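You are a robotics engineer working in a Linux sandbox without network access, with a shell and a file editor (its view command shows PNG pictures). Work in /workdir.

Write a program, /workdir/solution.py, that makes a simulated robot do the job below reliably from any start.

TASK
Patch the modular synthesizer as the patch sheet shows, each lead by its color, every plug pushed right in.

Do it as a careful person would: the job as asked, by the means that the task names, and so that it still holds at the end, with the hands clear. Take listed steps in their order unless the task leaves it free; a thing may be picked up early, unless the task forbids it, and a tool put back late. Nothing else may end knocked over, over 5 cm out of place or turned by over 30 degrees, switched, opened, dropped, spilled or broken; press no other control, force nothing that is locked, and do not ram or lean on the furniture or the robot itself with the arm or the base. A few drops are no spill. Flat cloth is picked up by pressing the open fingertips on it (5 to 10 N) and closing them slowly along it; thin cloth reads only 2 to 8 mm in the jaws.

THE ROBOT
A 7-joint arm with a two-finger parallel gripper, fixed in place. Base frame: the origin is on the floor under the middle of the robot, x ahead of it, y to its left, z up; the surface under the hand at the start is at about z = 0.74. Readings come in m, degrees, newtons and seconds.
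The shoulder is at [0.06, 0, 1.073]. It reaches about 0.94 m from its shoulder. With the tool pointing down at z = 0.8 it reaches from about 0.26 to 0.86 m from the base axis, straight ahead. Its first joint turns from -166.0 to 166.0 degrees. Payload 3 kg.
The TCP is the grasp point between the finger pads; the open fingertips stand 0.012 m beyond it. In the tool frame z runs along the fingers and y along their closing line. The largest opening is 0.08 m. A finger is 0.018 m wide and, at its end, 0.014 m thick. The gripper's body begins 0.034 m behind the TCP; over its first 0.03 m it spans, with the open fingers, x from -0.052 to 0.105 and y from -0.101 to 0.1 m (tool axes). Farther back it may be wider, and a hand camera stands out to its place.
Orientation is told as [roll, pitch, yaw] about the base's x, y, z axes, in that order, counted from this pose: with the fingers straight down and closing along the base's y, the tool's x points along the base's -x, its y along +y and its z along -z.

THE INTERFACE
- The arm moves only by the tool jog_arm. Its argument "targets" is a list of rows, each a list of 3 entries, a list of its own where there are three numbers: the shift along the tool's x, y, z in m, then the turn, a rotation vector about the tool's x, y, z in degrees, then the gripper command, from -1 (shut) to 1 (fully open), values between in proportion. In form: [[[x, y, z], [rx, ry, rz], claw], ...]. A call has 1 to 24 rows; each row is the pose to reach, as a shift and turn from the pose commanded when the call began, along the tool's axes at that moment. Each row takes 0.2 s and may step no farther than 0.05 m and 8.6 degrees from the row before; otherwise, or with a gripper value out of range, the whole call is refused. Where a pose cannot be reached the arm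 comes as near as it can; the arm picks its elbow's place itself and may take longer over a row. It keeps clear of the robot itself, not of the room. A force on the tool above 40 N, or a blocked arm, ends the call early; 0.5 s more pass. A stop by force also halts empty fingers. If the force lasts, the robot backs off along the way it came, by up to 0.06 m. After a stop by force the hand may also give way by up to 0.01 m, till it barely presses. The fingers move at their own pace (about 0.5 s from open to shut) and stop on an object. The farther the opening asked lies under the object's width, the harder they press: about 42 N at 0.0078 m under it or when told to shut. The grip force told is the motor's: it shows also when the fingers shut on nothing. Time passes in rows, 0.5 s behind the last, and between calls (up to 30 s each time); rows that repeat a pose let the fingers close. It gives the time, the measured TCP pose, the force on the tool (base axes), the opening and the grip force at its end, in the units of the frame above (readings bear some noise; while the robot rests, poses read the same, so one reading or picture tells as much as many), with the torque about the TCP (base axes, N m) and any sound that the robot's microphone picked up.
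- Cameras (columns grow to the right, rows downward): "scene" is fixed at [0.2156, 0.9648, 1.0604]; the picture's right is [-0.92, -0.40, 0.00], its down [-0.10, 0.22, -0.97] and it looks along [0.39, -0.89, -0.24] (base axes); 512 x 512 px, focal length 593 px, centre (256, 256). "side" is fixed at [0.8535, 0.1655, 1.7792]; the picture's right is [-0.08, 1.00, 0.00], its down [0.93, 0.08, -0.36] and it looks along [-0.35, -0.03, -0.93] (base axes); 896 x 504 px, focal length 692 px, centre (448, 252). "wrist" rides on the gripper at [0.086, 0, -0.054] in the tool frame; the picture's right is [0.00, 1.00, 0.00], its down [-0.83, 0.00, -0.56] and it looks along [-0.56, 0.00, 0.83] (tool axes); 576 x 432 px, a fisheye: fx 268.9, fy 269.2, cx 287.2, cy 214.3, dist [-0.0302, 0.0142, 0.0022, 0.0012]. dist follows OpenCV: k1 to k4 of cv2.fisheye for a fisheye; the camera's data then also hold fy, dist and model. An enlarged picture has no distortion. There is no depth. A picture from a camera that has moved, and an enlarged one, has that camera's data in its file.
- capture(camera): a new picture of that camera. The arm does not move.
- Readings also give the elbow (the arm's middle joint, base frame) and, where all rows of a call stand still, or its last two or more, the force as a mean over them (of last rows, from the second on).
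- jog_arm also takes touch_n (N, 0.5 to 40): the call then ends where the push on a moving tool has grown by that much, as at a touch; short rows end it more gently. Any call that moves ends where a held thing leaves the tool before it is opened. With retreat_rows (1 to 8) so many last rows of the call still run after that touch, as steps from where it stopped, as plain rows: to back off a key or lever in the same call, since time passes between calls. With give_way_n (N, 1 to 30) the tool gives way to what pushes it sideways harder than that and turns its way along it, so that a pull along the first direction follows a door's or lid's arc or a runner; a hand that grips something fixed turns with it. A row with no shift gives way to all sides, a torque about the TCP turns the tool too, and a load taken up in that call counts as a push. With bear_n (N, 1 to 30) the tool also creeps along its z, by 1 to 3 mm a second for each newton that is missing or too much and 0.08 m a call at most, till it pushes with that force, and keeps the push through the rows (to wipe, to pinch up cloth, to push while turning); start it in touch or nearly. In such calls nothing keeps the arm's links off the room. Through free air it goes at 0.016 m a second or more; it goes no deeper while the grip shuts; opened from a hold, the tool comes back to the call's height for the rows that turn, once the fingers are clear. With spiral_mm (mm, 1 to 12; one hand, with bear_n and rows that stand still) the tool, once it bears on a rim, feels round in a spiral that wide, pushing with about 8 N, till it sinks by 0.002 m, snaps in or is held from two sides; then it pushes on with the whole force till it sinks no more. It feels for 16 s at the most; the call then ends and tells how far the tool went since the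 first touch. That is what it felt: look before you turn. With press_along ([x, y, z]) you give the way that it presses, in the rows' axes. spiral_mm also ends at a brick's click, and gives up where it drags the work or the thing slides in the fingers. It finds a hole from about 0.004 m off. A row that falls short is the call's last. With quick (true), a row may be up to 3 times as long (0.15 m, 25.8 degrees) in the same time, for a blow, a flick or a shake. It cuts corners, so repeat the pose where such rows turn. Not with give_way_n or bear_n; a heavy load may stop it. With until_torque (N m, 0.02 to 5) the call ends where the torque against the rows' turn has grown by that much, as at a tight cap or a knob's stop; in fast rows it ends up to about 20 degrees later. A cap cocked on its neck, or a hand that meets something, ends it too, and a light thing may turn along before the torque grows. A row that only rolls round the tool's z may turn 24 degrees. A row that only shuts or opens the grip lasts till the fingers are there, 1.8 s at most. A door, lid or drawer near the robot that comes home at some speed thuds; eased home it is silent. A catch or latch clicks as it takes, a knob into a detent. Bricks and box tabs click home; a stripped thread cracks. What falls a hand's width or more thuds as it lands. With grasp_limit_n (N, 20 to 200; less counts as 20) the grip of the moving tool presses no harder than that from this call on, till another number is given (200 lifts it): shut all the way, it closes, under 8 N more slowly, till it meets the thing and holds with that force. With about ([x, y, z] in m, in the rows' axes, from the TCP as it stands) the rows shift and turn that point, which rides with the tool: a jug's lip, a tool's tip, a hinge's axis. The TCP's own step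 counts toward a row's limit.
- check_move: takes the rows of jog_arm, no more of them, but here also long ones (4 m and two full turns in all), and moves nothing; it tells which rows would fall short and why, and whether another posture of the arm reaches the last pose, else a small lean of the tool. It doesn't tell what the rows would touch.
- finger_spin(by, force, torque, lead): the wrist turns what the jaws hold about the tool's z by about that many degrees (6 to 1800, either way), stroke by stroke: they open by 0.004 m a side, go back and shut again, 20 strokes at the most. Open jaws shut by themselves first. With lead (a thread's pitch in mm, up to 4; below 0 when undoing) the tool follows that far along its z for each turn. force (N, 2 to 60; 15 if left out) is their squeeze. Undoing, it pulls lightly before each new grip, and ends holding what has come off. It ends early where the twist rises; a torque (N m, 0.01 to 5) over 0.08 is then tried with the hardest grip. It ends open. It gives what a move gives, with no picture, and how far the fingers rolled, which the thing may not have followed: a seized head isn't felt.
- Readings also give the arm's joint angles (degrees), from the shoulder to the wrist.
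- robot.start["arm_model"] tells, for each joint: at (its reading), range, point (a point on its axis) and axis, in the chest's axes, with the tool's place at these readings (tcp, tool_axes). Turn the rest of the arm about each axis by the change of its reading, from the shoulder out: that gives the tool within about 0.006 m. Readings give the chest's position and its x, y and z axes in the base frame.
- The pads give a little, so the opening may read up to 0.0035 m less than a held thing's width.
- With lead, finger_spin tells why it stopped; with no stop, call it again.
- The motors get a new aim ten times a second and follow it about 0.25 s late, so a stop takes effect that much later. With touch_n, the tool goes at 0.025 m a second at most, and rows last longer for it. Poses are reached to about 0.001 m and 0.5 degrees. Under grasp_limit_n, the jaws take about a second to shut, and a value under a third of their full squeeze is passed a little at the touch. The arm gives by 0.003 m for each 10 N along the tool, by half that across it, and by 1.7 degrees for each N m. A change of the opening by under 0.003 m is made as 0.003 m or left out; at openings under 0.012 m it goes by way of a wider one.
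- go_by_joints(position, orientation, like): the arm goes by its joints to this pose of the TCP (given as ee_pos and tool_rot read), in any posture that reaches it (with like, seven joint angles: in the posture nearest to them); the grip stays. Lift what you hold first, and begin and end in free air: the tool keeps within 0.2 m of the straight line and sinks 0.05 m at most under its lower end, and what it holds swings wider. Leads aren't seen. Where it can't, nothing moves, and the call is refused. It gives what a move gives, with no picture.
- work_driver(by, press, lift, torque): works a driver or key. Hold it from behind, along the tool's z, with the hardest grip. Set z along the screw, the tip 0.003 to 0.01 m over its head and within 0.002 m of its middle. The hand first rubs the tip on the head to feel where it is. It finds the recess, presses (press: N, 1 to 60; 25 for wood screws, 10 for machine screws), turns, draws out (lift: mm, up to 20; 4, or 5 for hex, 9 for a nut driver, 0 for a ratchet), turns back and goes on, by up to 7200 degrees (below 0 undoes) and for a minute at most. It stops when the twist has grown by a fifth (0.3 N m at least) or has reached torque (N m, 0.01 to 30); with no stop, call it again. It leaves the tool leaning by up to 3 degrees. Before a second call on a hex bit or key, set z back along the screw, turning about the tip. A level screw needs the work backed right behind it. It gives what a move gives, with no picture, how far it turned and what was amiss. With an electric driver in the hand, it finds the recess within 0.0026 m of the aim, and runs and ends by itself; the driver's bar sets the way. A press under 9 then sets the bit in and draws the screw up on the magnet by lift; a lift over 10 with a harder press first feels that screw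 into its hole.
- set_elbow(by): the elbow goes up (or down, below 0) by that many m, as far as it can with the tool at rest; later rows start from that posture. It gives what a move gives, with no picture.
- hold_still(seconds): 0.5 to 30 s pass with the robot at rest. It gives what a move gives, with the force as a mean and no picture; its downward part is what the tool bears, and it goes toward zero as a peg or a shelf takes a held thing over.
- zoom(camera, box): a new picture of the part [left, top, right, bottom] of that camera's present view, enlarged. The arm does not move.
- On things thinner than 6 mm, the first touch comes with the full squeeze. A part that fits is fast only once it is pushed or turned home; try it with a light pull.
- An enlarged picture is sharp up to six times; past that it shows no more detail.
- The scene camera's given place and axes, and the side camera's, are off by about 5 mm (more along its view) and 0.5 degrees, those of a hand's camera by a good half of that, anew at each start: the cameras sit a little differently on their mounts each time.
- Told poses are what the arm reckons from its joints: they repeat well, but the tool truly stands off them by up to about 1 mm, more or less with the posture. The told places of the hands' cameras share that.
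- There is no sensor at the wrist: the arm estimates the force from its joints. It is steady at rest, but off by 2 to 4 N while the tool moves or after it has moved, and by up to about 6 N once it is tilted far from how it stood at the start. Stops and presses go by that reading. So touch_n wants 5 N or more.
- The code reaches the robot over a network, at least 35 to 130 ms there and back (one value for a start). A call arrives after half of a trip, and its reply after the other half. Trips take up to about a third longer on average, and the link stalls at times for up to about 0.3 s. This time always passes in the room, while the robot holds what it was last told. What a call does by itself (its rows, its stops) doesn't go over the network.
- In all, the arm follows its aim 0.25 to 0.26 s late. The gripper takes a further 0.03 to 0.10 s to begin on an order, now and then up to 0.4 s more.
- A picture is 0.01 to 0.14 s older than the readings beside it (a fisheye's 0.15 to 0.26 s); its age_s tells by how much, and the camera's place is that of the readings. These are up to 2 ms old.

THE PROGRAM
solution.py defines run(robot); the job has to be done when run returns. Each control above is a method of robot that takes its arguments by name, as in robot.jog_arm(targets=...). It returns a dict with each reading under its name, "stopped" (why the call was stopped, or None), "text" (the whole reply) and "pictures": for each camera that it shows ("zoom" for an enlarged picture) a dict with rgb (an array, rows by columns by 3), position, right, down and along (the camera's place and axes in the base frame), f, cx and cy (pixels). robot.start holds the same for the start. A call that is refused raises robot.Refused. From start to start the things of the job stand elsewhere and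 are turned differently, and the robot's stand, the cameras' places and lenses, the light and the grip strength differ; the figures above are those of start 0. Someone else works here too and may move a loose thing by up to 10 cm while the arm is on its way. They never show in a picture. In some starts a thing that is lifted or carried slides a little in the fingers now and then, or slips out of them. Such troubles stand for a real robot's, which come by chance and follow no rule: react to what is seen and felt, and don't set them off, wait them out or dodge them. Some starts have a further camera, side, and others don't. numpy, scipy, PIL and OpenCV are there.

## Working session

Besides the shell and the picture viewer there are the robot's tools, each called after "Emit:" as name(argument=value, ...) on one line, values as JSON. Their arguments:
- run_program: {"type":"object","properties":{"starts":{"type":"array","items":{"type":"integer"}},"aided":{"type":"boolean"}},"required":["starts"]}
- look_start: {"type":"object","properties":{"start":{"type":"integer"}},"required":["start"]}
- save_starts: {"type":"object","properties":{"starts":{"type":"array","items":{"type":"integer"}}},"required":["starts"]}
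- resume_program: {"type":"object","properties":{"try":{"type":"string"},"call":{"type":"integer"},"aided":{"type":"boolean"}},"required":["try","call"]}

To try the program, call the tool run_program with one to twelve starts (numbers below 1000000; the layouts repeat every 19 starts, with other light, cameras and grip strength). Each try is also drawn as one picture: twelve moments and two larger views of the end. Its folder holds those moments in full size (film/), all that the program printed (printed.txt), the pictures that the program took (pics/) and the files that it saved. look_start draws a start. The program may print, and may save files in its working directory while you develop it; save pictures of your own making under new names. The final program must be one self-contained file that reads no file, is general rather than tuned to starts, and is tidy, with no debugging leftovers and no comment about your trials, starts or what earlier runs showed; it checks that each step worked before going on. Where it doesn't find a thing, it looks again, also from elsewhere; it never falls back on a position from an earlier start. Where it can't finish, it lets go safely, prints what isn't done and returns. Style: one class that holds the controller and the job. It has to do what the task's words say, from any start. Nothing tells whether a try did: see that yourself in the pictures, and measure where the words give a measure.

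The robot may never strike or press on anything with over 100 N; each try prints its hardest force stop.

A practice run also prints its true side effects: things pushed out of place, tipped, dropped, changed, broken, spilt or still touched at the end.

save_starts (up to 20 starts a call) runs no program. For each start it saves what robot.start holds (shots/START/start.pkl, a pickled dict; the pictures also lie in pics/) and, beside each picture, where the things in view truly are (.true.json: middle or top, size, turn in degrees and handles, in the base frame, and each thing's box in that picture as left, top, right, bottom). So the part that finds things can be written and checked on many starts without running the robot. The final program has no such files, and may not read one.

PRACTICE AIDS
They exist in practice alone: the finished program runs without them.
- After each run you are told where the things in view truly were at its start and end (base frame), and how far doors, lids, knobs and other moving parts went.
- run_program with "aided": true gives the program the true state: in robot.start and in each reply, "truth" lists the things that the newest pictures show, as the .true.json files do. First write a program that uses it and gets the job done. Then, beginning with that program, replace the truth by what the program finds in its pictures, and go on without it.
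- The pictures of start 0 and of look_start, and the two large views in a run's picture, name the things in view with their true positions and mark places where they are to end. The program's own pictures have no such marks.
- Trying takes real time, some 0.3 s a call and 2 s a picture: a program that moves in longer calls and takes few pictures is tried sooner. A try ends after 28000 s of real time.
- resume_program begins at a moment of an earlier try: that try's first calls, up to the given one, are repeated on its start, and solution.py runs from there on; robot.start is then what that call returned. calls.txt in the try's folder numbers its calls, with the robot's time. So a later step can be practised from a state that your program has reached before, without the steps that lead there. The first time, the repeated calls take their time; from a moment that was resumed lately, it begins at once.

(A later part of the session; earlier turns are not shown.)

Emit:
run_program(starts=[8,11,12,17,14,13,15,16,18], aided=true)

```text
start 8: the program ran to its end; ended at 1193 s after 837 calls; force stops 0; side effects: none; picture: runs/026_start8/film.png
truly, at the start (base frame, m): yellow patch lead middle [0.455, 0.323, 0.743]; yellow patch plug middle [0.386, 0.241, 0.746], turned -30.0 degrees; yellow patch plug middle [0.418, 0.222, 0.746], turned -30.0 degrees; green patch lead middle [0.021, 0.753, 0.743]; green patch plug middle [-0.034, 0.66, 0.746], turned -21.0 degrees; green patch plug middle [0.002, 0.646, 0.746], turned -21.0 degrees; red patch lead middle [0.542, 0.142, 0.743]; red patch plug middle [0.445, 0.095, 0.746], turned -54.0 degrees; red patch plug middle [0.467, 0.064, 0.746], turned -54.0 degrees; blue patch lead middle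 [0.091, 0.626, 0.743]; blue patch plug middle [0.042, 0.529, 0.746], turned -17.0 degrees; blue patch plug middle [0.079, 0.518, 0.746], turned -17.0 degrees; purple patch lead middle [0.723, 0.143, 0.743]; purple patch plug middle [0.617, 0.123, 0.746], turned -69.0 degrees; purple patch plug middle [0.63, 0.088, 0.746], turned -69.0 degrees; modular synthesizer middle [0.376, 0.479, 0.77], turned -42.0 degrees
truly, at the end (base frame, m): yellow patch lead middle [0.274, 0.625, 0.876]; yellow patch plug middle [0.254, 0.599, 0.798], turned -42.0 degrees; yellow patch plug middle [0.312, 0.548, 0.798], turned -15.0 degrees; green patch lead middle [0.338, 0.538, 0.839]; green patch plug middle [0.257, 0.543, 0.798], turned -177.0 degrees; green patch plug middle [0.343, 0.469, 0.798], turned -16.0 degrees; red patch lead middle [0.42, 0.534, 0.837]; red patch plug middle [0.34, 0.524, 0.798], turned -41.0 degrees; red patch plug middle [0.426, 0.449, 0.798], turned 27.0 degrees; blue patch lead middle [0.5, 0.462, 0.827]; blue patch plug middle [0.455, 0.424, 0.798], turned -39.0 degrees; blue patch plug middle [0.483, 0.399, 0.798], turned 53.0 degrees; purple patch lead middle [0.449, 0.456, 0.849]; purple patch plug middle [0.371, 0.443, 0.798], turned -29.0 degrees; purple patch plug middle [0.457, 0.368, 0.798], turned 20.0 degrees; modular synthesizer middle [0.383, 0.486, 0.77], turned -41.0 degrees
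All leads are patched.

start 11: the program ran to its end; ended at 1211 s after 910 calls; force stops 0; side effects: none; picture: runs/026_start11/film.png
truly, at the start (base frame, m): yellow patch lead middle [0.674, 0.4, 0.743]; yellow patch plug middle [0.61, 0.313, 0.746], turned -27.0 degrees; yellow patch plug middle [0.644, 0.296, 0.746], turned -27.0 degrees; green patch lead middle [0.282, 0.741, 0.743]; green patch plug middle [0.174, 0.741, 0.746], turned -80.0 degrees; green patch plug middle [0.181, 0.703, 0.746], turned -80.0 degrees; red patch lead middle [0.664, 0.225, 0.743]; red patch plug middle [0.556, 0.215, 0.746], turned -75.0 degrees; red patch plug middle [0.566, 0.179, 0.746], turned -75.0 degrees; blue patch lead middle [0.325, 0.633, 0.743]; blue patch plug middle [0.229, 0.582, 0.746], turned -52.0 degrees; blue patch plug middle [0.253, 0.552, 0.746], turned -52.0 degrees; purple patch lead middle [0.71, 0.133, 0.743]; purple patch plug middle [0.602, 0.128, 0.746], turned -77.0 degrees; purple patch plug middle [0.61, 0.091, 0.746], turned -77.0 degrees
truly, at the end (base frame, m): yellow patch lead middle [0.464, 0.686, 0.834]; yellow patch plug middle [0.389, 0.691, 0.798], turned 177.0 degrees; yellow patch plug middle [0.435, 0.631, 0.798], turned -53.0 degrees; green patch lead middle [0.282, 0.741, 0.743]; green patch plug middle [0.174, 0.741, 0.746], turned -80.0 degrees; green patch plug middle [0.181, 0.703, 0.746], turned -80.0 degrees; red patch lead middle [0.539, 0.591, 0.862]; red patch plug middle [0.459, 0.601, 0.798], turned -52.0 degrees; red patch plug middle [0.529, 0.511, 0.798], turned -9.0 degrees; blue patch lead middle [0.56, 0.395, 0.788]; blue patch plug middle [0.552, 0.481, 0.798], turned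 -146.0 degrees; blue patch plug middle [0.45, 0.351, 0.749], turned 38.0 degrees; purple patch lead middle [0.71, 0.133, 0.743]; purple patch plug middle [0.602, 0.128, 0.746], turned -77.0 degrees; purple patch plug middle [0.61, 0.091, 0.746], turned -77.0 degrees; modular synthesizer middle [0.494, 0.556, 0.77], turned -52.0 degrees
blue lead: the lead did not come along
blue lead: the plug did not find its jack
blue lead: the plug did not find its jack
blue lead: the plug did not find its jack
blue lead: the plug did not find its jack

start 12: the program ran to its end; ended at 1167 s after 853 calls; force stops 0; side effects: none; picture: runs/026_start12/film.png
truly, at the start (base frame, m): yellow patch lead middle [0.692, 0.234, 0.743]; yellow patch plug middle [0.59, 0.201, 0.746], turned -62.0 degrees; yellow patch plug middle [0.607, 0.167, 0.746], turned -62.0 degrees; green patch lead middle [0.159, 0.773, 0.743]; green patch plug middle [0.108, 0.678, 0.746], turned -18.0 degrees; green patch plug middle [0.144, 0.666, 0.746], turned -18.0 degrees; red patch lead middle [0.768, 0.196, 0.743]; red patch plug middle [0.669, 0.152, 0.746], turned -55.0 degrees; red patch plug middle [0.692, 0.121, 0.746], turned -56.0 degrees; blue patch lead middle [0.251, 0.508, 0.743]; blue patch plug middle [0.183, 0.424, 0.746], turned -29.0 degrees; blue patch plug middle [0.216, 0.405, 0.746], turned -29.0 degrees; purple patch lead middle [0.687, 0.102, 0.743]; purple patch plug middle [0.604, 0.033, 0.746], turned -40.0 degrees; purple patch plug middle [0.633, 0.009, 0.746], turned -40.0 degrees
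truly, at the end (base frame, m): yellow patch lead middle [0.402, 0.565, 0.839]; yellow patch plug middle [0.328, 0.558, 0.798], turned -123.0 degrees; yellow patch plug middle [0.375, 0.498, 0.799], turned -52.0 degrees; green patch lead middle [0.406, 0.485, 0.853]; green patch plug middle [0.32, 0.503, 0.798], turned -154.0 degrees; green patch plug middle [0.39, 0.414, 0.798], turned -52.0 degrees; red patch lead middle [0.482, 0.46, 0.837]; red patch plug middle [0.398, 0.468, 0.798], turned -109.0 degrees; red patch plug middle [0.469, 0.379, 0.798], turned -40.0 degrees; blue patch lead middle [0.552, 0.378, 0.836]; blue patch plug middle [0.493, 0.349, 0.798], turned -50.0 degrees; blue patch plug middle [0.516, 0.319, 0.798], turned 38.0 degrees; purple patch lead middle [0.483, 0.373, 0.837]; purple patch plug middle [0.414, 0.384, 0.799], turned -173.0 degrees; purple patch plug middle [0.485, 0.294, 0.798], turned -51.0 degrees; modular synthesizer middle [0.434, 0.424, 0.77], turned -52.0 degrees
blue lead: the lead did not come along
All leads are patched.

start 17: the program ran to its end; ended at 502 s after 360 calls; force stops 0; side effects: none; picture: runs/026_start17/film.png
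truly, at the start (base frame, m): yellow patch lead middle [0.631, 0.44, 0.743]; yellow patch plug middle [0.583, 0.343, 0.746], turned -16.0 degrees; yellow patch plug middle [0.62, 0.333, 0.746], turned -16.0 degrees; green patch lead middle [0.225, 0.797, 0.743]; green patch plug middle [0.117, 0.802, 0.746], turned -83.0 degrees; green patch plug middle [0.122, 0.764, 0.746], turned -83.0 degrees; red patch lead middle [0.609, 0.293, 0.743]; red patch plug middle [0.518, 0.231, 0.746], turned -28.0 degrees; red patch plug middle [0.551, 0.214, 0.746], turned -28.0 degrees; blue patch lead middle [0.251, 0.624, 0.743]; blue patch plug middle [0.165, 0.559, 0.746], turned -43.0 degrees; blue patch plug middle [0.192, 0.533, 0.746], turned -43.0 degrees; purple patch lead middle [0.787, 0.319, 0.743]; purple patch plug middle [0.699, 0.256, 0.746], turned -44.0 degrees; purple patch plug middle [0.727, 0.229, 0.746], turned -44.0 degrees; modular synthesizer middle [0.414, 0.563, 0.77], turned -39.0 degrees
truly, at the end (base frame, m): yellow patch lead middle [0.661, 0.428, 0.743]; yellow patch plug middle [0.588, 0.346, 0.746], turned -39.0 degrees; yellow patch plug middle [0.62, 0.333, 0.746], turned -16.0 degrees; green patch lead middle [0.225, 0.797, 0.743]; green patch plug middle [0.117, 0.802, 0.746], turned -83.0 degrees; green patch plug middle [0.122, 0.764, 0.746], turned -83.0 degrees; red patch lead middle [0.609, 0.293, 0.743]; red patch plug middle [0.518, 0.231, 0.746], turned -28.0 degrees; red patch plug middle [0.551, 0.214, 0.746], turned -28.0 degrees; blue patch lead middle [0.44, 0.375, 0.764]; blue patch plug middle [0.51, 0.374, 0.746], turned -168.0 degrees; blue patch plug middle [0.387, 0.352, 0.746], turned -8.0 degrees; purple patch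 lead middle [0.787, 0.319, 0.743]; purple patch plug middle [0.699, 0.256, 0.746], turned -44.0 degrees; purple patch plug middle [0.727, 0.229, 0.746], turned -44.0 degrees; modular synthesizer middle [0.484, 0.519, 0.774], turned -35.0 degrees
blue lead: the lead did not come along
blue lead: the plug did not find its jack
blue lead: the plug did not find its jack
blue lead: the plug did not find its jack
blue lead: the fingers did not get it

start 14: the program ran to its end; ended at 1498 s after 1030 calls; force stops 0; side effects: none; picture: runs/026_start14/film.png
truly, at the start (base frame, m): yellow patch lead middle [0.586, 0.302, 0.743]; yellow patch plug middle [0.483, 0.269, 0.746], turned -63.0 degrees; yellow patch plug middle [0.501, 0.236, 0.746], turned -63.0 degrees; green patch lead middle [-0.011, 0.712, 0.743]; green patch plug middle [-0.084, 0.633, 0.746], turned -33.0 degrees; green patch plug middle [-0.052, 0.612, 0.746], turned -33.0 degrees; red patch lead middle [0.405, 0.208, 0.743]; red patch plug middle [0.33, 0.13, 0.746], turned -34.0 degrees; red patch plug middle [0.361, 0.109, 0.746], turned -34.0 degrees; blue patch lead middle [0.069, 0.523, 0.743]; blue patch plug middle [0.06, 0.469, 0.746], turned -68.0 degrees; blue patch plug middle [0.074, 0.434, 0.746], turned -68.0 degrees; purple patch lead middle [0.573, 0.113, 0.743]; purple patch plug middle [0.47, 0.08, 0.746], turned -62.0 degrees; purple patch plug middle [0.488, 0.046, 0.746], turned -62.0 degrees; modular synthesizer middle [0.274, 0.422, 0.77], turned -45.0 degrees
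truly, at the end (base frame, m): yellow patch lead middle [0.227, 0.554, 0.837]; yellow patch plug middle [0.154, 0.543, 0.798], turned -121.0 degrees; yellow patch plug middle [0.207, 0.489, 0.798], turned -34.0 degrees; green patch lead middle [0.238, 0.482, 0.86]; green patch plug middle [0.152, 0.488, 0.798], turned -127.0 degrees; green patch plug middle [0.233, 0.407, 0.798], turned -44.0 degrees; red patch lead middle [0.32, 0.461, 0.84]; red patch plug middle [0.234, 0.462, 0.798], turned -119.0 degrees; red patch plug middle [0.315, 0.381, 0.798], turned -45.0 degrees; blue patch lead middle [0.303, 0.349, 0.809]; blue patch plug middle [0.341, 0.354, 0.798], turned -45.0 degrees; blue patch plug middle [0.368, 0.327, 0.798], turned 31.0 degrees; purple patch lead middle [0.338, 0.385, 0.856]; purple patch plug middle [0.259, 0.381, 0.798], turned -45.0 degrees; purple patch plug middle [0.339, 0.299, 0.798], turned 15.0 degrees; modular synthesizer middle [0.274, 0.422, 0.77], turned -45.0 degrees
blue lead: there was no clear way for the arm
All leads are patched.

start 13: the program ran to its end; ended at 846 s after 627 calls; force stops 0; side effects: none; picture: runs/026_start13/film.png
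truly, at the start (base frame, m): yellow patch lead middle [0.406, 0.302, 0.743]; yellow patch plug middle [0.345, 0.213, 0.746], turned -24.0 degrees; yellow patch plug middle [0.38, 0.198, 0.746], turned -24.0 degrees; green patch lead middle [0.057, 0.693, 0.743]; green patch plug middle [-0.031, 0.631, 0.746], turned -45.0 degrees; green patch plug middle [-0.005, 0.604, 0.746], turned -45.0 degrees; red patch lead middle [0.475, 0.189, 0.743]; red patch plug middle [0.408, 0.104, 0.746], turned -29.0 degrees; red patch plug middle [0.441, 0.086, 0.746], turned -29.0 degrees; blue patch lead middle [0.071, 0.548, 0.743]; blue patch plug middle [-0.01, 0.476, 0.746], turned -38.0 degrees; blue patch plug middle [0.02, 0.452, 0.746], turned -38.0 degrees; purple patch lead middle [0.677, 0.155, 0.743]; purple patch plug middle [0.571, 0.134, 0.746], turned -69.0 degrees; purple patch plug middle [0.584, 0.099, 0.746], turned -69.0 degrees
truly, at the end (base frame, m): yellow patch lead middle [0.393, 0.27, 0.744]; yellow patch plug middle [0.337, 0.205, 0.746], turned -27.0 degrees; yellow patch plug middle [0.342, 0.186, 0.746], turned -41.0 degrees; green patch lead middle [0.057, 0.693, 0.743]; green patch plug middle [-0.031, 0.631, 0.746], turned -45.0 degrees; green patch plug middle [-0.005, 0.604, 0.746], turned -45.0 degrees; red patch lead middle [0.368, 0.416, 0.818]; red patch plug middle [0.307, 0.476, 0.798], turned 125.0 degrees; red patch plug middle [0.392, 0.4, 0.798], turned -29.0 degrees; blue patch lead middle [0.476, 0.411, 0.832]; blue patch plug middle [0.421, 0.375, 0.798], turned -106.0 degrees; blue patch plug middle [0.449, 0.35, 0.798], turned -41.0 degrees; purple patch lead middle [0.677, 0.155, 0.743]; purple patch plug middle [0.571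, 0.134, 0.746], turned -69.0 degrees; purple patch plug middle [0.584, 0.099, 0.746], turned -69.0 degrees; modular synthesizer middle [0.349, 0.438, 0.77], turned -41.0 degrees
yellow lead: the lead did not come along
yellow lead: the lead did not come along
yellow lead: something was under the fingers
yellow lead: something was under the fingers
yellow lead: something was under the fingers

start 15: the program ran to its end; ended at 1152 s after 860 calls; force stops 0; side effects: none; picture: runs/026_start15/film.png
truly, at the start (base frame, m): yellow patch lead middle [0.633, 0.192, 0.743]; yellow patch plug middle [0.525, 0.189, 0.746], turned -78.0 degrees; yellow patch plug middle [0.533, 0.152, 0.746], turned -78.0 degrees; green patch lead middle [0.204, 0.699, 0.743]; green patch plug middle [0.107, 0.651, 0.746], turned -54.0 degrees; green patch plug middle [0.13, 0.621, 0.746], turned -54.0 degrees; red patch lead middle [0.778, 0.23, 0.744]; red patch plug middle [0.673, 0.206, 0.746], turned -66.0 degrees; red patch plug middle [0.687, 0.17, 0.746], turned -65.0 degrees; blue patch lead middle [0.277, 0.599, 0.743]; blue patch plug middle [0.182, 0.559, 0.746], turned -68.0 degrees; blue patch plug middle [0.196, 0.523, 0.746], turned -68.0 degrees; purple patch lead middle [0.788, 0.248, 0.745]; purple patch plug middle [0.746, 0.143, 0.746], turned -12.0 degrees; purple patch plug middle [0.792, 0.144, 0.746], turned -10.0 degrees; modular synthesizer middle [0.507, 0.508, 0.77], turned -38.0 degrees
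truly, at the end (base frame, m): yellow patch lead middle [0.436, 0.642, 0.838]; yellow patch plug middle [0.372, 0.613, 0.798], turned -36.0 degrees; yellow patch plug middle [0.432, 0.566, 0.798], turned 39.0 degrees; green patch lead middle [0.455, 0.572, 0.861]; green patch plug middle [0.377, 0.558, 0.798], turned -37.0 degrees; green patch plug middle [0.467, 0.488, 0.798], turned 2.0 degrees; red patch lead middle [0.546, 0.553, 0.836]; red patch plug middle [0.462, 0.543, 0.798], turned -111.0 degrees; red patch plug middle [0.552, 0.473, 0.798], turned -27.0 degrees; blue patch lead middle [0.615, 0.496, 0.828]; blue patch plug middle [0.582, 0.45, 0.798], turned -40.0 degrees; blue patch plug middle [0.611, 0.426, 0.798], turned -40.0 degrees; purple patch lead middle [0.57, 0.47, 0.855]; purple patch plug middle [0.497, 0.465, 0.798], turned 142.0 degrees; purple patch plug middle [0.587, 0.395, 0.799], turned 93.0 degrees; modular synthesizer middle [0.507, 0.508, 0.77], turned -38.0 degrees
purple lead: something was under the fingers
purple lead: something was under the fingers
purple lead: something was under the fingers
purple lead: something was under the fingers
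All leads are patched.

start 16: the program ran to its end; ended at 1233 s after 923 calls; force stops 0; side effects: none; picture: runs/026_start16/film.png
truly, at the start (base frame, m): yellow patch lead middle [0.642, 0.22, 0.743]; yellow patch plug middle [0.553, 0.159, 0.746], turned -46.0 degrees; yellow patch plug middle [0.579, 0.132, 0.746], turned -46.0 degrees; green patch lead middle [0.161, 0.628, 0.744]; green patch plug middle [0.068, 0.571, 0.746], turned -47.0 degrees; green patch plug middle [0.096, 0.543, 0.746], turned -49.0 degrees; red patch lead middle [0.564, 0.111, 0.743]; red patch plug middle [0.47, 0.067, 0.746], turned -17.0 degrees; red patch plug middle [0.507, 0.056, 0.746], turned -17.0 degrees; blue patch lead middle [0.154, 0.567, 0.743]; blue patch plug middle [0.108, 0.469, 0.746], turned -16.0 degrees; blue patch plug middle [0.144, 0.459, 0.746], turned -15.0 degrees; purple patch lead middle [0.723, 0.054, 0.743]; purple patch plug middle [0.625, 0.008, 0.746], turned -55.0 degrees; purple patch plug middle [0.647, -0.023, 0.746], turned -55.0 degrees; modular synthesizer middle [0.403, 0.361, 0.77], turned -65.0 degrees
truly, at the end (base frame, m): yellow patch lead middle [0.394, 0.501, 0.832]; yellow patch plug middle [0.362, 0.447, 0.798], turned -49.0 degrees; yellow patch plug middle [0.33, 0.516, 0.798], turned 72.0 degrees; green patch lead middle [0.387, 0.422, 0.847]; green patch plug middle [0.31, 0.464, 0.798], turned 166.0 degrees; green patch plug middle [0.358, 0.361, 0.798], turned -65.0 degrees; red patch lead middle [0.388, 0.325, 0.819]; red patch plug middle [0.378, 0.412, 0.798], turned 80.0 degrees; red patch plug middle [0.427, 0.309, 0.798], turned -53.0 degrees; blue patch lead middle [0.506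, 0.289, 0.848]; blue patch plug middle [0.443, 0.275, 0.798], turned -61.0 degrees; blue patch plug middle [0.459, 0.24, 0.798], turned -10.0 degrees; purple patch lead middle [0.454, 0.291, 0.854]; purple patch plug middle [0.375, 0.327, 0.798], turned -180.0 degrees; purple patch plug middle [0.423, 0.223, 0.798], turned -76.0 degrees; modular synthesizer middle [0.403, 0.361, 0.77], turned -65.0 degrees
All leads are patched.

start 18: the program ran to its end; ended at 1284 s after 928 calls; force stops 1, the hardest at 41 N; side effects: none; picture: runs/026_start18/film.png
truly, at the start (base frame, m): yellow patch lead middle [0.593, 0.306, 0.743]; yellow patch plug middle [0.509, 0.237, 0.746], turned -41.0 degrees; yellow patch plug middle [0.538, 0.212, 0.746], turned -41.0 degrees; green patch lead middle [0.091, 0.771, 0.743]; green patch plug middle [0.018, 0.692, 0.746], turned -33.0 degrees; green patch plug middle [0.05, 0.671, 0.746], turned -33.0 degrees; red patch lead middle [0.571, 0.203, 0.743]; red patch plug middle [0.477, 0.147, 0.746], turned -47.0 degrees; red patch plug middle [0.503, 0.12, 0.746], turned -47.0 degrees; blue patch lead middle [0.095, 0.59, 0.743]; blue patch plug middle [-0.002, 0.543, 0.746], turned -54.0 degrees; blue patch plug middle [0.02, 0.512, 0.746], turned -54.0 degrees; purple patch lead middle [0.665, 0.223, 0.743]; purple patch plug middle [0.579, 0.159, 0.746], turned -44.0 degrees; purple patch plug middle [0.606, 0.132, 0.746], turned -44.0 degrees; modular synthesizer middle [0.346, 0.45, 0.77], turned -32.0 degrees
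truly, at the end (base frame, m): yellow patch lead middle [0.261, 0.576, 0.841]; yellow patch plug middle [0.201, 0.54, 0.798], turned -28.0 degrees; yellow patch plug middle [0.266, 0.5, 0.798], turned 40.0 degrees; green patch lead middle [0.287, 0.505, 0.867]; green patch plug middle [0.212, 0.486, 0.798], turned -43.0 degrees; green patch plug middle [0.309, 0.426, 0.798], turned 8.0 degrees; red patch lead middle [0.364, 0.504, 0.83]; red patch plug middle [0.298, 0.48, 0.799], turned -20.0 degrees; red patch plug middle [0.395, 0.42, 0.798], turned 76.0 degrees; blue patch lead middle [0.47, 0.441, 0.823]; blue patch plug middle [0.427, 0.4, 0.798], turned -30.0 degrees; blue patch plug middle [0.459, 0.38, 0.798], turned 105.0 degrees; purple patch lead middle [0.407, 0.431, 0.849]; purple patch plug middle [0.341, 0.406, 0.798], turned -31.0 degrees; purple patch plug middle [0.438, 0.346, 0.798], turned 59.0 degrees; modular synthesizer middle [0.346, 0.45, 0.77], turned -32.0 degrees
All leads are patched.
```

```bash
cd /workdir; ls; ls runs | tail -20; wc -l src/*; cat lg.sh mk.sh ed.py
```

```text
__pycache__
ba.py
ba0.pkl
base.py
e1.py
e2.py
e3.py
e4.py
e5.py
e6.py
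e7.py
e8.py
ed.py
fnd.py
kin.py
kin_body.py
lay.py
lg.sh
lg2.sh
lk.py
main.py
mk.sh
montage.py
off.py
pf.sh
pics
runs
shots
solution.py
src
src_bak1
src_bak2
start0
synths.pkl
t1.py
t10.py
t11.py
t12.py
t13.py
t14.py
t15.py
t16.py
t17.py
t18.out
t18.py
t19.py
t19b.py
t2.py
t20.py
t21.py
t22.py
t23.py
t3.py
t4.py
t5.py
t6.py
t7.py
t8.py
t9.py
view
022_start8
022_start9
023_start11
023_start12
023_start14
023_start17
023_start5
023_start8
024_start11
024_start17
025_start17
026_start11
026_start12
026_start13
026_start14
026_start15
026_start16
026_start17
026_start18
026_start8
   83 src/dev.py
  184 src/p0_head.py
  193 src/p1_arm.py
   86 src/p2_cam.py
  236 src/p3_synth.py
  215 src/p4_plug.py
  209 src/p5_hand.py
  175 src/p6_insert.py
  171 src/p7_job.py
    4 src/p9_tail.py
    1 src/x0.py
   14 src/x1.py
   11 src/x2.py
   31 src/x3.py
   14 src/x4.py
   12 src/x5.py
   33 src/x6.py
   25 src/x7.py
 1697 total
#!/bin/bash
# lg.sh run_start  -> short log
grep -v '^   \[' runs/$1/log.txt | grep -v '^fit_panel\|^plan_ins\|^fit_either\|^caught_at None\|^read_sheet\|_lead ==\|^plan_shift.*False) \|^sight_hole\|^feel_for (True\|^push True\|^stands_in.* -\?[01]\.' | tr -d "'(),"  | sed 's/ err\[[^]]*\] T[-0-9]*//g' | cut -c1-${2:-150}
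#!/bin/bash
# mk.sh            -> clean solution;  mk.sh x.py -> solution with dev harness and x.py
cd /workdir/src
cat p[0-8]_*.py | sed -e :a -e '/^\n*$/{$d;N;ba' -e '}' > ../main.py; cat p9_tail.py >> ../main.py
if [ $# -gt 0 ]; then cat ../main.py dev.py "$@" > ../solution.py; else cp ../main.py ../solution.py; fi
python3 -m py_compile ../solution.py
def sub(p,a,b,n=1):
    s=open(p).read(); assert a in s,(p,a); open(p,'w').write(s.replace(a,b))
def cut(p,a,b,new):
    s=open(p).read(); i=s.index(a); j=s.index(b,i) if b else len(s); open(p,'w').write(s[:i]+new+s[j:])
H,A,C,S,G,D,I,J=('/workdir/src/'+f+'.py' for f in 'p0_head p1_arm p2_cam p3_synth p4_plug p5_hand p6_insert p7_job'.split())
DEV='/workdir/src/dev.py'
```

```bash
cd /workdir; cat src/p7_job.py src/p5_hand.py
```

```text
    # ------------------------------------------------------------------ the job

    def free_lead(self, colour, plugs, pinch, hidden):
        """Pulls a lead out from under the case, or first moves the case if a foot stands in its loop."""
        inward = self.unit((pinch - np.mean([self.middle(plug) for plug in plugs], axis=0)) * (1, 1, 0))
        u, v, _ = self.to_panel(pinch)
        foot = self.from_panel(self.FRONT_FOOT[0], self.FRONT_FOOT[1] * np.sign(v)) - pinch
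        outside = np.cross(inward, foot)[2] * np.sign(v)
        in_loop = not self.pulls[colour] and abs(outside) < 0.025 and foot @ inward < hidden / 2
        self.pulls[colour] += 1
        if in_loop or self.snags.pop(colour, 0):
            self.case_home = self.case[:3] if self.case_home is None else self.case_home
            return self.move_case(np.sign(v), 0.04 + np.clip(outside, -0.005, 0.02))
        outward = self.unit(np.array([-1, 0, 0] if u < -0.06 else [-0.4, np.sign(v), 0])) @ self.panel_axes()
        for share, rise, turn, plug in itertools.product((1, 0.6), (0.25, 0.5), (0, 0.4, -0.4, 0.8, -0.8), plugs):
            length = np.linalg.norm(self.tail(plug) - pinch) + share * (hidden + 0.02)
            way = Rotation.from_rotvec(turn * self.UP).apply(outward) * np.cos(rise) + self.UP * np.sin(rise)
            pull = pinch + length * way - self.tail(plug)
            goal = self.grasp_pose(plug, 0.0)
            if self.plan([(goal[0] + pull, goal[1])])[1] > 0.25:
                other = plugs[0] if plug is plugs[-1] else plugs[-1]
                spots = self.parking_spots(colour, self.middle(plug) + pull * (1, 1, 0), self.middle(other))
                if self.shift(colour, plug, self.ready(spots[:2]), pull):
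                    return None
        raise self.Trouble("no way was found to pull it from under the case")

    def begin_lead(self, colour, jacks, troubles):
        """One step toward a lead's first plug: frees the lead, lays a plug ready or pushes it in."""
        plugs, crowding = self.find_plugs(colour, 2)
        caught = self.pulls[colour] < 4 + 3 * self.snags[colour] and self.caught_at(colour)
        if caught:
            return self.free_lead(colour, plugs, *caught)
        choices = sorted(zip(plugs, plugs[::-1], crowding), reverse=troubles % 2 == 1, key=lambda choice: (
            choice[2] - min(self.case_distance(self.middle(choice[0])), 0.12)))
        jacks = sorted(jacks, key=lambda name: self.JACKS[name][1])
        for plug, other, crowded in choices:
            left = np.cross(plug[1], self.middle(other) - self.middle(plug))[2] >= 0
            jack = jacks[0 if left else 1]
            way = crowded < 0.04 and self.plan_insertion(plug, jack, side=1 if left else -1)
            if way:
                return self.insert(colour, plug, jack, way)
        for plug, other, _ in choices:
            spots = self.ready(self.parking_spots(colour, self.middle(plug), self.middle(other), self.middle(plug)))
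            if self.shift(colour, plug, (spot for spot in spots if self.plan_insertion(spot, jacks[0]))):
                return None
        raise self.Trouble("no way was found to take a plug")

    def finish_lead(self, colour, jacks):
        """One step toward a lead's second plug: lays it ready or pushes it in."""
        jack, first = sorted(jacks, key=lambda name: name in self.seated)
        (plug,), (crowded,) = self.find_plugs(colour, 1)
        way = crowded < 0.04 and self.plan_insertion(plug, jack, first)
        if way:
            return self.insert(colour, plug, jack, way)
        self.shifts[colour] += 1
        near = self.from_panel(-0.145, self.JACKS[first][1], -self.CASE_HEIGHT)
        leaning = self.ready(self.parking_spots(colour, near, gap=0.06)[:3], self.LEANING)
        flat = self.ready(self.parking_spots(colour, near, self.middle(plug), gap=0.11))
        spots = flat + leaning if self.shifts[colour] % 3 == 0 else leaning + flat
        spots.sort(key=lambda spot: not self.plan_insertion(spot, jack, first))
        if not (self.shift(colour, plug, spots[:4], high=True) or self.shift(colour, plug, flat)):
            raise self.Trouble("no way was found to take the plug")
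        return None

    def stir(self, colour):
        """Drags a lead aside by its cable, or lifts it back over the table's edge."""
        place = self.last_seen.setdefault(colour, self.from_panel(-0.14, 0, -self.CASE_HEIGHT))
        self.look_at(place, 0.32, self.case[3], 0.4)
        self.overview = self.capture()
        piece = self.cable_piece(colour)
        if not piece or colour not in self.seated.values() and self.caught_at(colour):
            return
        middle = self.middle(piece)
        if self.from_edge(middle) < 0.03:
            spots = self.parking_spots(colour, middle + 0.1 * self.panel_axes()[0], gap=0.06)
            sideways = [self.lying(spot, self.case[3] + turn) for spot in spots[:2] for turn in (1.4, -1.4)]
            self.shift(colour, piece, sideways, high=True, by_cable=True)
        else:
            spots = self.parking_spots(colour, middle + 0.1 * self.unit(middle - place), middle, place)
            self.shift(colour, piece, self.ready(spots), by_cable=True)

    def recover(self):
        """Takes a held plug back to where it was picked up, and lifts the hand clear."""
        if self.trail and self.state["opening"] > 0.001:
            try:
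                for pose, joints in self.trail[:0:-1]:
                    self.glide(pose, joints)
                self.lay_down(self.trail[0][0])
            except self.Trouble:
                self.jog(self.trail[0][0][0] + 0.01 * self.UP, step=0.01, touch_n=10)
        self.trail = []
        self.set_opening(max(self.opening, self.GAP))
        self.jog(np.r_[self.pose[0][:2], max(self.pose[0][2], self.TABLE_Z + 0.14)])

    def attempt(self, colour, step, *arguments):
        """Runs a step and clears up after it if it goes wrong; tells whether it worked."""
        try:
            step(*arguments)
            return True
        except (self.Trouble, self.robot.Refused) as trouble:
            print(f"{colour} lead: {trouble}")
            self.snags[colour] += isinstance(trouble, self.Snag)
            self.recover()
            return False

    def advance(self, colour, jacks, troubles):
        """The next step for a lead."""
        self.check_case()
        if any(jack in self.seated for jack in jacks):
            self.finish_lead(colour, jacks)
        else:
            self.begin_lead(colour, jacks, troubles)

    def patch_lead(self, colour, jacks):
        """Works on a lead until both its plugs are in, or too much has gone wrong."""
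        troubles = 0
        for _ in range(12):
            if troubles == 4 or all(jack in self.seated for jack in jacks):
                return
            if not self.attempt(colour, self.advance, colour, jacks, troubles):
                troubles += 1
                if troubles % 2 == 0:
                    self.attempt(colour, self.stir, colour)

    def patch_row(self, patch):
        """Patches some leads and looks all plugs over, again and again while something is amiss."""
        for _ in range(3):
            for colour, jacks in patch.items():
                self.patch_lead(colour, jacks)
                if self.case_home is not None:
                    self.attempt(colour, self.put_case_back)
            self.sure.clear()
            self.attempt("any", self.check_case)
            for jack, colour in list(self.seated.items()):
                self.attempt(colour, self.make_sure, jack)
            if all(jack in self.seated for jacks in patch.values() for jack in jacks):
                return

    def survey(self):
        """Finds the synthesizer, reads the sheet and notes where the leads lie."""
        self.find_case()
        self.calibrate()
        patch = self.read_sheet()
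        for v in (0.33, -0.33):
            place = self.from_panel(-0.07, v, -self.CASE_HEIGHT)
            self.look_at(place, 0.36, self.case[3], 0.3)
            picture = self.capture()
            for colour in patch:
                spots = [spot for spot in self.plug_spots(picture, colour, place) if self.to_panel(spot)[0] < 0.08]
                if len(spots) >= 2:
                    self.last_seen[colour] = np.median(spots, axis=0)
        return patch

    def run(self):
        """The job: the back row of jacks first, since plugs in the front row would be in the hand's way."""
        for _ in range(3):
            try:
                patch = self.survey()
                break
            except (self.Trouble, self.robot.Refused) as trouble:
                print(trouble)
        else:
            print("Not done: no lead is patched.")
            return
        order = sorted(patch, key=lambda colour: abs(self.to_panel(self.last_seen.get(colour, self.case[:3]))[1]))
        rows = {colour: min(self.JACKS[jack][0] for jack in patch[colour]) for colour in order}
        for row in sorted(set(rows.values()), reverse=True):
            self.patch_row({colour: patch[colour] for colour in order if rows[colour] == row})
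        self.attempt("any", self.check_case)
        missing = [f"{colour} plug in {jack}" for colour in patch for jack in patch[colour] if jack not in self.sure]
        print("Not done: " + ", ".join(missing) if missing else "All leads are patched.")
    # ------------------------------------------------------------------ taking and laying plugs

    def middle(self, plug):
        return plug[0] + self.HOLD * plug[1]

    def tail(self, plug):
        return plug[0] + self.TAIL * plug[1]

    def lying(self, middle, heading, tilt=0.0):
        """A plug on the table with its tail toward the heading; a tilted one stands on its pin."""
        axis = self.level(heading) * np.cos(tilt) + self.UP * np.sin(tilt)
        height = max(self.BARREL, (self.PIN + self.HOLD) * np.sin(tilt) + 0.002)
        return np.r_[middle[:2], self.TABLE_Z + height] - self.HOLD * axis, axis

    def grasp_pose(self, plug, lean, roll=0.0, flip=False):
        """The tool pose that takes a plug as low on the pads as a table under it would allow."""
        heading = np.arctan2(plug[1][1], plug[1][0])
        turn = (Rotation.from_rotvec(np.arcsin(plug[1][2]) * self.level(heading - np.pi / 2))
                * Rotation.from_rotvec(roll * self.level(heading))).as_matrix()
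        heading += np.pi * flip
        height = 0.012 * np.cos(lean) + 0.009 * abs(np.sin(lean)) + 0.018 * min(abs(roll), 0.14) - 0.0048
        offset = height * self.UP + 0.003 * np.sin(lean) * self.level(heading)
        return self.middle(plug) + turn @ offset, turn @ self.attitude(heading, lean)

    def grasps(self, plug):
        """Tool poses that take a plug, the surest first; the last ones close along a wall of the case."""
        for roll, lean, flip in itertools.product((0, 0.14, -0.14, 0.4, -0.4), (0, 0.35, -0.3, 0.7, 1.1), (0, 1)):
            yield self.grasp_pose(plug, lean, roll, flip)
        for out, quarter, pitch in itertools.product((0.0, 0.005), range(4), (0, 0.35, -0.3, 0.7)):
            heading = self.case[3] + quarter * np.pi / 2
            axes = self.attitude(heading, pitch)
            position = self.middle(plug) - 0.004 * axes[:, 2] + out * np.sign(pitch) * self.level(heading)
            position[2] = max(position[2], self.TABLE_Z + 0.0135 + 0.003 * abs(pitch))
            if abs(plug[1] @ axes[:, 1]) < 0.75:
                yield position, axes

    def release_pose(self, plug, grasp, spot):
        """The tool pose that lays a plug on a spot, as flat as the grasp allows."""
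        x, _, z = plug[1] @ grasp[1]
        lean = np.arctan2(z * np.sign(x), abs(x))
        allowed = np.clip(lean, -0.31, 0.79)
        return self.above(self.grasp_pose(spot, allowed, flip=x > 0), 0.028 * np.sin(abs(lean - allowed)))

    def above(self, pose, height):
        return pose[0] + height * self.UP, pose[1]

    def is_free(self, poses, margin=0.003):
        return min(self.hand_clearance(*pose) for pose in poses) > margin

    def in_steps(self, poses, step=0.11, turn=0.6):
        """The poses with others between them, near enough for nearly straight moves by joints."""
        return poses[:1] + [part for pair in zip(poses, poses[1:]) for part in self.between(*pair, step, turn)]

    def look_again(self, colour, plug, spread):
        """The plug's pose as the camera sees it now, or None if it is not near there."""
        picture = self.zoom(plug[0] + np.outer((-0.022, 0.048), plug[1]))
        seen, share = self.fit_plug([picture], colour, plug, spread)
        if share < 0.6 or np.linalg.norm(self.middle(seen) - self.middle(plug)) > 0.012:
            return None
        if abs(self.middle(seen)[2] - self.TABLE_Z - self.BARREL) < 0.002 and abs(seen[1][2]) < 0.07:
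            return self.lying(self.middle(seen), np.arctan2(seen[1][1], seen[1][0]))
        return seen

    def aim(self, colour, plug, grasp, spread):
        """The plug as it is seen now and the grasp moved along with it; None if it is not seen."""
        seen = self.look_again(colour, plug, spread)
        if not seen or seen[1] @ plug[1] < np.cos(0.4):
            return None
        turn = np.arctan2(np.cross(plug[1], seen[1])[2], plug[1][:2] @ seen[1][:2])
        turn = Rotation.from_rotvec(turn * self.UP).as_matrix()
        return seen, (self.middle(seen) + turn @ (grasp[0] - self.middle(plug)), turn @ grasp[1])

    def take(self, colour, plug, grasp, joints):
        """Goes over a plug, looks at it again and grips it; returns the plug as it lay.

        Without a colour it takes a bit of cable, and does not look.
        """
        self.set_opening(0.05)
        self.travel(self.above(grasp, self.OVER), joints)
        self.settle()
        aimed = colour and self.aim(colour, plug, grasp, (0.004, 0.004, 0.0003, 0.15, 0.01))
        if colour and not aimed and self.case_distance(self.middle(plug)) > 0.06:
            raise self.Trouble("the plug was no longer where it had been")
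        plug, grasp = aimed or (plug, grasp)
        self.opening = self.GAP + 0.025 * abs(plug[1] @ grasp[1][:, 1])
        self.jog(*self.above(grasp, 0.025), rest=2)
        self.jog(*grasp, step=0.003, rest=2, touch_n=8)
        if np.linalg.norm(self.pose[0] - grasp[0]) > 0.005:
            raise self.Trouble("something was under the fingers")
        plug, grasp = colour and self.aim(colour, plug, grasp, (0.004, 0.002, 0.0003, 0.1, 0.01)) or (plug, grasp)
        if np.linalg.norm(self.pose[0] - grasp[0]) > 0.002:
            self.jog(*grasp, step=0.003, rest=2, touch_n=8)
        self.set_opening(0.0)
        self.trail = [(self.pose, self.joints)]
        if not (0.008 if colour else 0.001) < self.state["opening"] < 0.018:
            raise self.Trouble("the fingers did not get it")
        return plug

    def lay_down(self, pose):
        """Lowers the held plug to a pose, or till it touches, and lets go."""
        self.jog(*self.above(pose, 0.018))
        self.jog(*self.above(pose, 0.001), step=0.003, touch_n=7)
        self.set_opening(self.GAP)
        self.trail = []
        self.jog(self.pose[0] + self.OVER * self.UP)

    def route(self, start, end):
        """The points of a way over the table that leads round the front corners of the case."""
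        gaps = self.case_distance(np.linspace(start, end, 20))
        if gaps[0] < 0 or gaps.min() > min(0.05, gaps[0] - 0.002, gaps[-1] - 0.002):
            return [start, end]
        v = max(self.to_panel(np.array([start, end]))[:, 1], key=abs)
        return [start, np.r_[self.from_panel(-0.13, np.sign(v) * 0.26)[:2], start[2]], end]

    def parking_spots(self, colour, near, *avoid, gap=0.125):
        """Free places for a plug, about that gap or more from the case, the nearest first."""
        points, rgb, seen = self.top_view(self.overview, self.from_panel(-0.1, 0), 0.6, 0.002)
        taken = np.any([self.colour_mask(rgb, each, 1) for each in self.HUES if each != colour], axis=0)
        room = ndimage.distance_transform_edt(~(taken & seen & (self.case_distance(points) > 0.005))) * 0.002
        points, room = points[::3, ::3].reshape(-1, 3), room[::3, ::3].ravel()
        costs = (np.linalg.norm(points - near, axis=1) + 5 * np.maximum(0, 0.04 - room)
                 + 6 * np.maximum(0, 0.055 - self.from_edge(points))
                 + 5 * np.maximum(0, gap - self.case_distance(points))
                 + sum(5 * np.maximum(0, 0.06 - np.linalg.norm(points - place, axis=1)) for place in avoid)
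                 + 2 * np.maximum(0, self.to_panel(points)[:, 0] + 0.06)
                 + 3 * np.maximum(0, np.hypot(*points.T[:2]) - 0.68))
        spots = []
        for point in points[np.argsort(costs)[:1500]]:
            if len(spots) < 5 and self.from_edge(point) > 0.035 and all(
                    np.linalg.norm(point - spot) > 0.04 for spot in spots):
                spots.append(point)
        return spots

    def plan_shift(self, plug, spot, pull=None, high=False):
        """A grasp and a way that take a plug to a spot, or None.

        With a pull, the plug first makes that shift. A high way lifts the cable off the table, and comes
        down tail first.
        """
        for grasp in self.grasps(plug):
            end = self.release_pose(plug, grasp, spot)
            if not self.is_free([grasp, end]):
                continue
            if high:
                ahead = (end[0] - 0.09 * self.unit(spot[1] * (1, 1, 0)), end[1])
                poses = self.in_steps([self.above(grasp, 0.04), self.above(grasp, 0.14), self.above(ahead, 0.17),
                                       self.above(end, 0.03)])
            else:
                start = [self.above(grasp, 0.04)] if pull is None else self.in_steps(
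                    [self.above(grasp, 0.012), (grasp[0] + pull, grasp[1])], 0.04)
                way = self.route(start[-1][0], np.r_[end[0][:2], max(grasp[0][2], end[0][2]) + 0.04])
                poses = start + self.in_steps([(point, grasp[1]) for point in way[:-1]] + [(way[-1], end[1])])[1:]
            if self.is_free(poses):
                course, room = self.plan([self.above(grasp, self.OVER), grasp, *poses, end])
                if room > (0.1 if pull is None else 0.2):
                    return grasp, course[0], poses, course[2:-1], end
        return None

    def shift(self, colour, plug, spots, pull=None, high=False, by_cable=False):
        """Carries a plug to the first of the spots to which there is a way; tells whether there was one."""
        way = next(filter(None, (self.plan_shift(plug, spot, pull, high) for spot in spots)), None)
        if way:
            grasp, joints, poses, course, end = way
            self.take(None if by_cable else colour, plug, grasp, joints)
            self.jog(self.pose[0] + (poses[0][0][2] - self.pose[0][2]) * self.UP)
            self.carry(poses[1:], course[1:], gently=pull is not None)
            self.lay_down(end)
            self.last_seen[colour] = (self.middle(plug) + 2 * end[0]) / 3
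        return bool(way)

    def ready(self, spots, tilt=0.0):
        """Plugs on those spots with their tails toward the back, as they are best taken for pushing in."""
        return [self.lying(spot, self.case[3], tilt) for spot in spots]

    def move_case(self, side, distance):
        """Lifts a front corner of the case by its cheek and pushes the case that far toward its other end."""
        back, left, _ = self.panel_axes()
        grasp = (self.from_panel(-0.09, side * self.CHEEK, -0.016), self.attitude(self.case[3]))
        course, _ = self.plan([self.above(grasp, 0.08), grasp, (grasp[0] - side * distance * left, grasp[1])])
        if not course:
            raise self.Trouble("the corner of the case was out of reach")
        self.set_opening(self.GAP)
        self.travel(self.above(grasp, 0.08), course[0])
        self.jog(*grasp, step=0.005, rest=2, touch_n=8)
        self.jog(grasp[0] + 0.02 * back, step=0.001, rest=2, touch_n=5)
        self.set_opening(0.0)
        if not 0.011 < self.state["opening"] < 0.017:
            raise self.Trouble("the fingers did not get the cheek of the case")
        position, axes = self.pose
        far = distance + 0.007      # the arm gives by this much
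        steps = [(0, 0.008), (0, 0.016), (0, 0.02), *zip(np.linspace(0, far, 8)[1:], np.linspace(0.02, 0.023, 7)),
                 (far, 0.023), (far, 0.014), (far - 0.004, 0.008)]
        self.follow([(position - side * aside * left + up * self.UP, axes) for aside, up in steps])
        if self.state["wrist_force"][2] < -6:
            self.jog(self.pose[0] - 0.01 * self.UP, step=0.002, touch_n=7)
        self.set_opening(self.GAP)
        self.jog(self.pose[0] - 0.01 * back)
        self.jog(self.pose[0] + 0.1 * self.UP)

    def put_case_back(self):
        """Takes the case back to where it stood before it was moved off a lead."""
        for _ in range(3):
            self.check_case()
            off = self.to_panel(self.case_home)[1]
            if abs(off) < 0.015:
                break
            self.move_case(-np.sign(off), min(abs(off), 0.06))
        self.case_home = None
```

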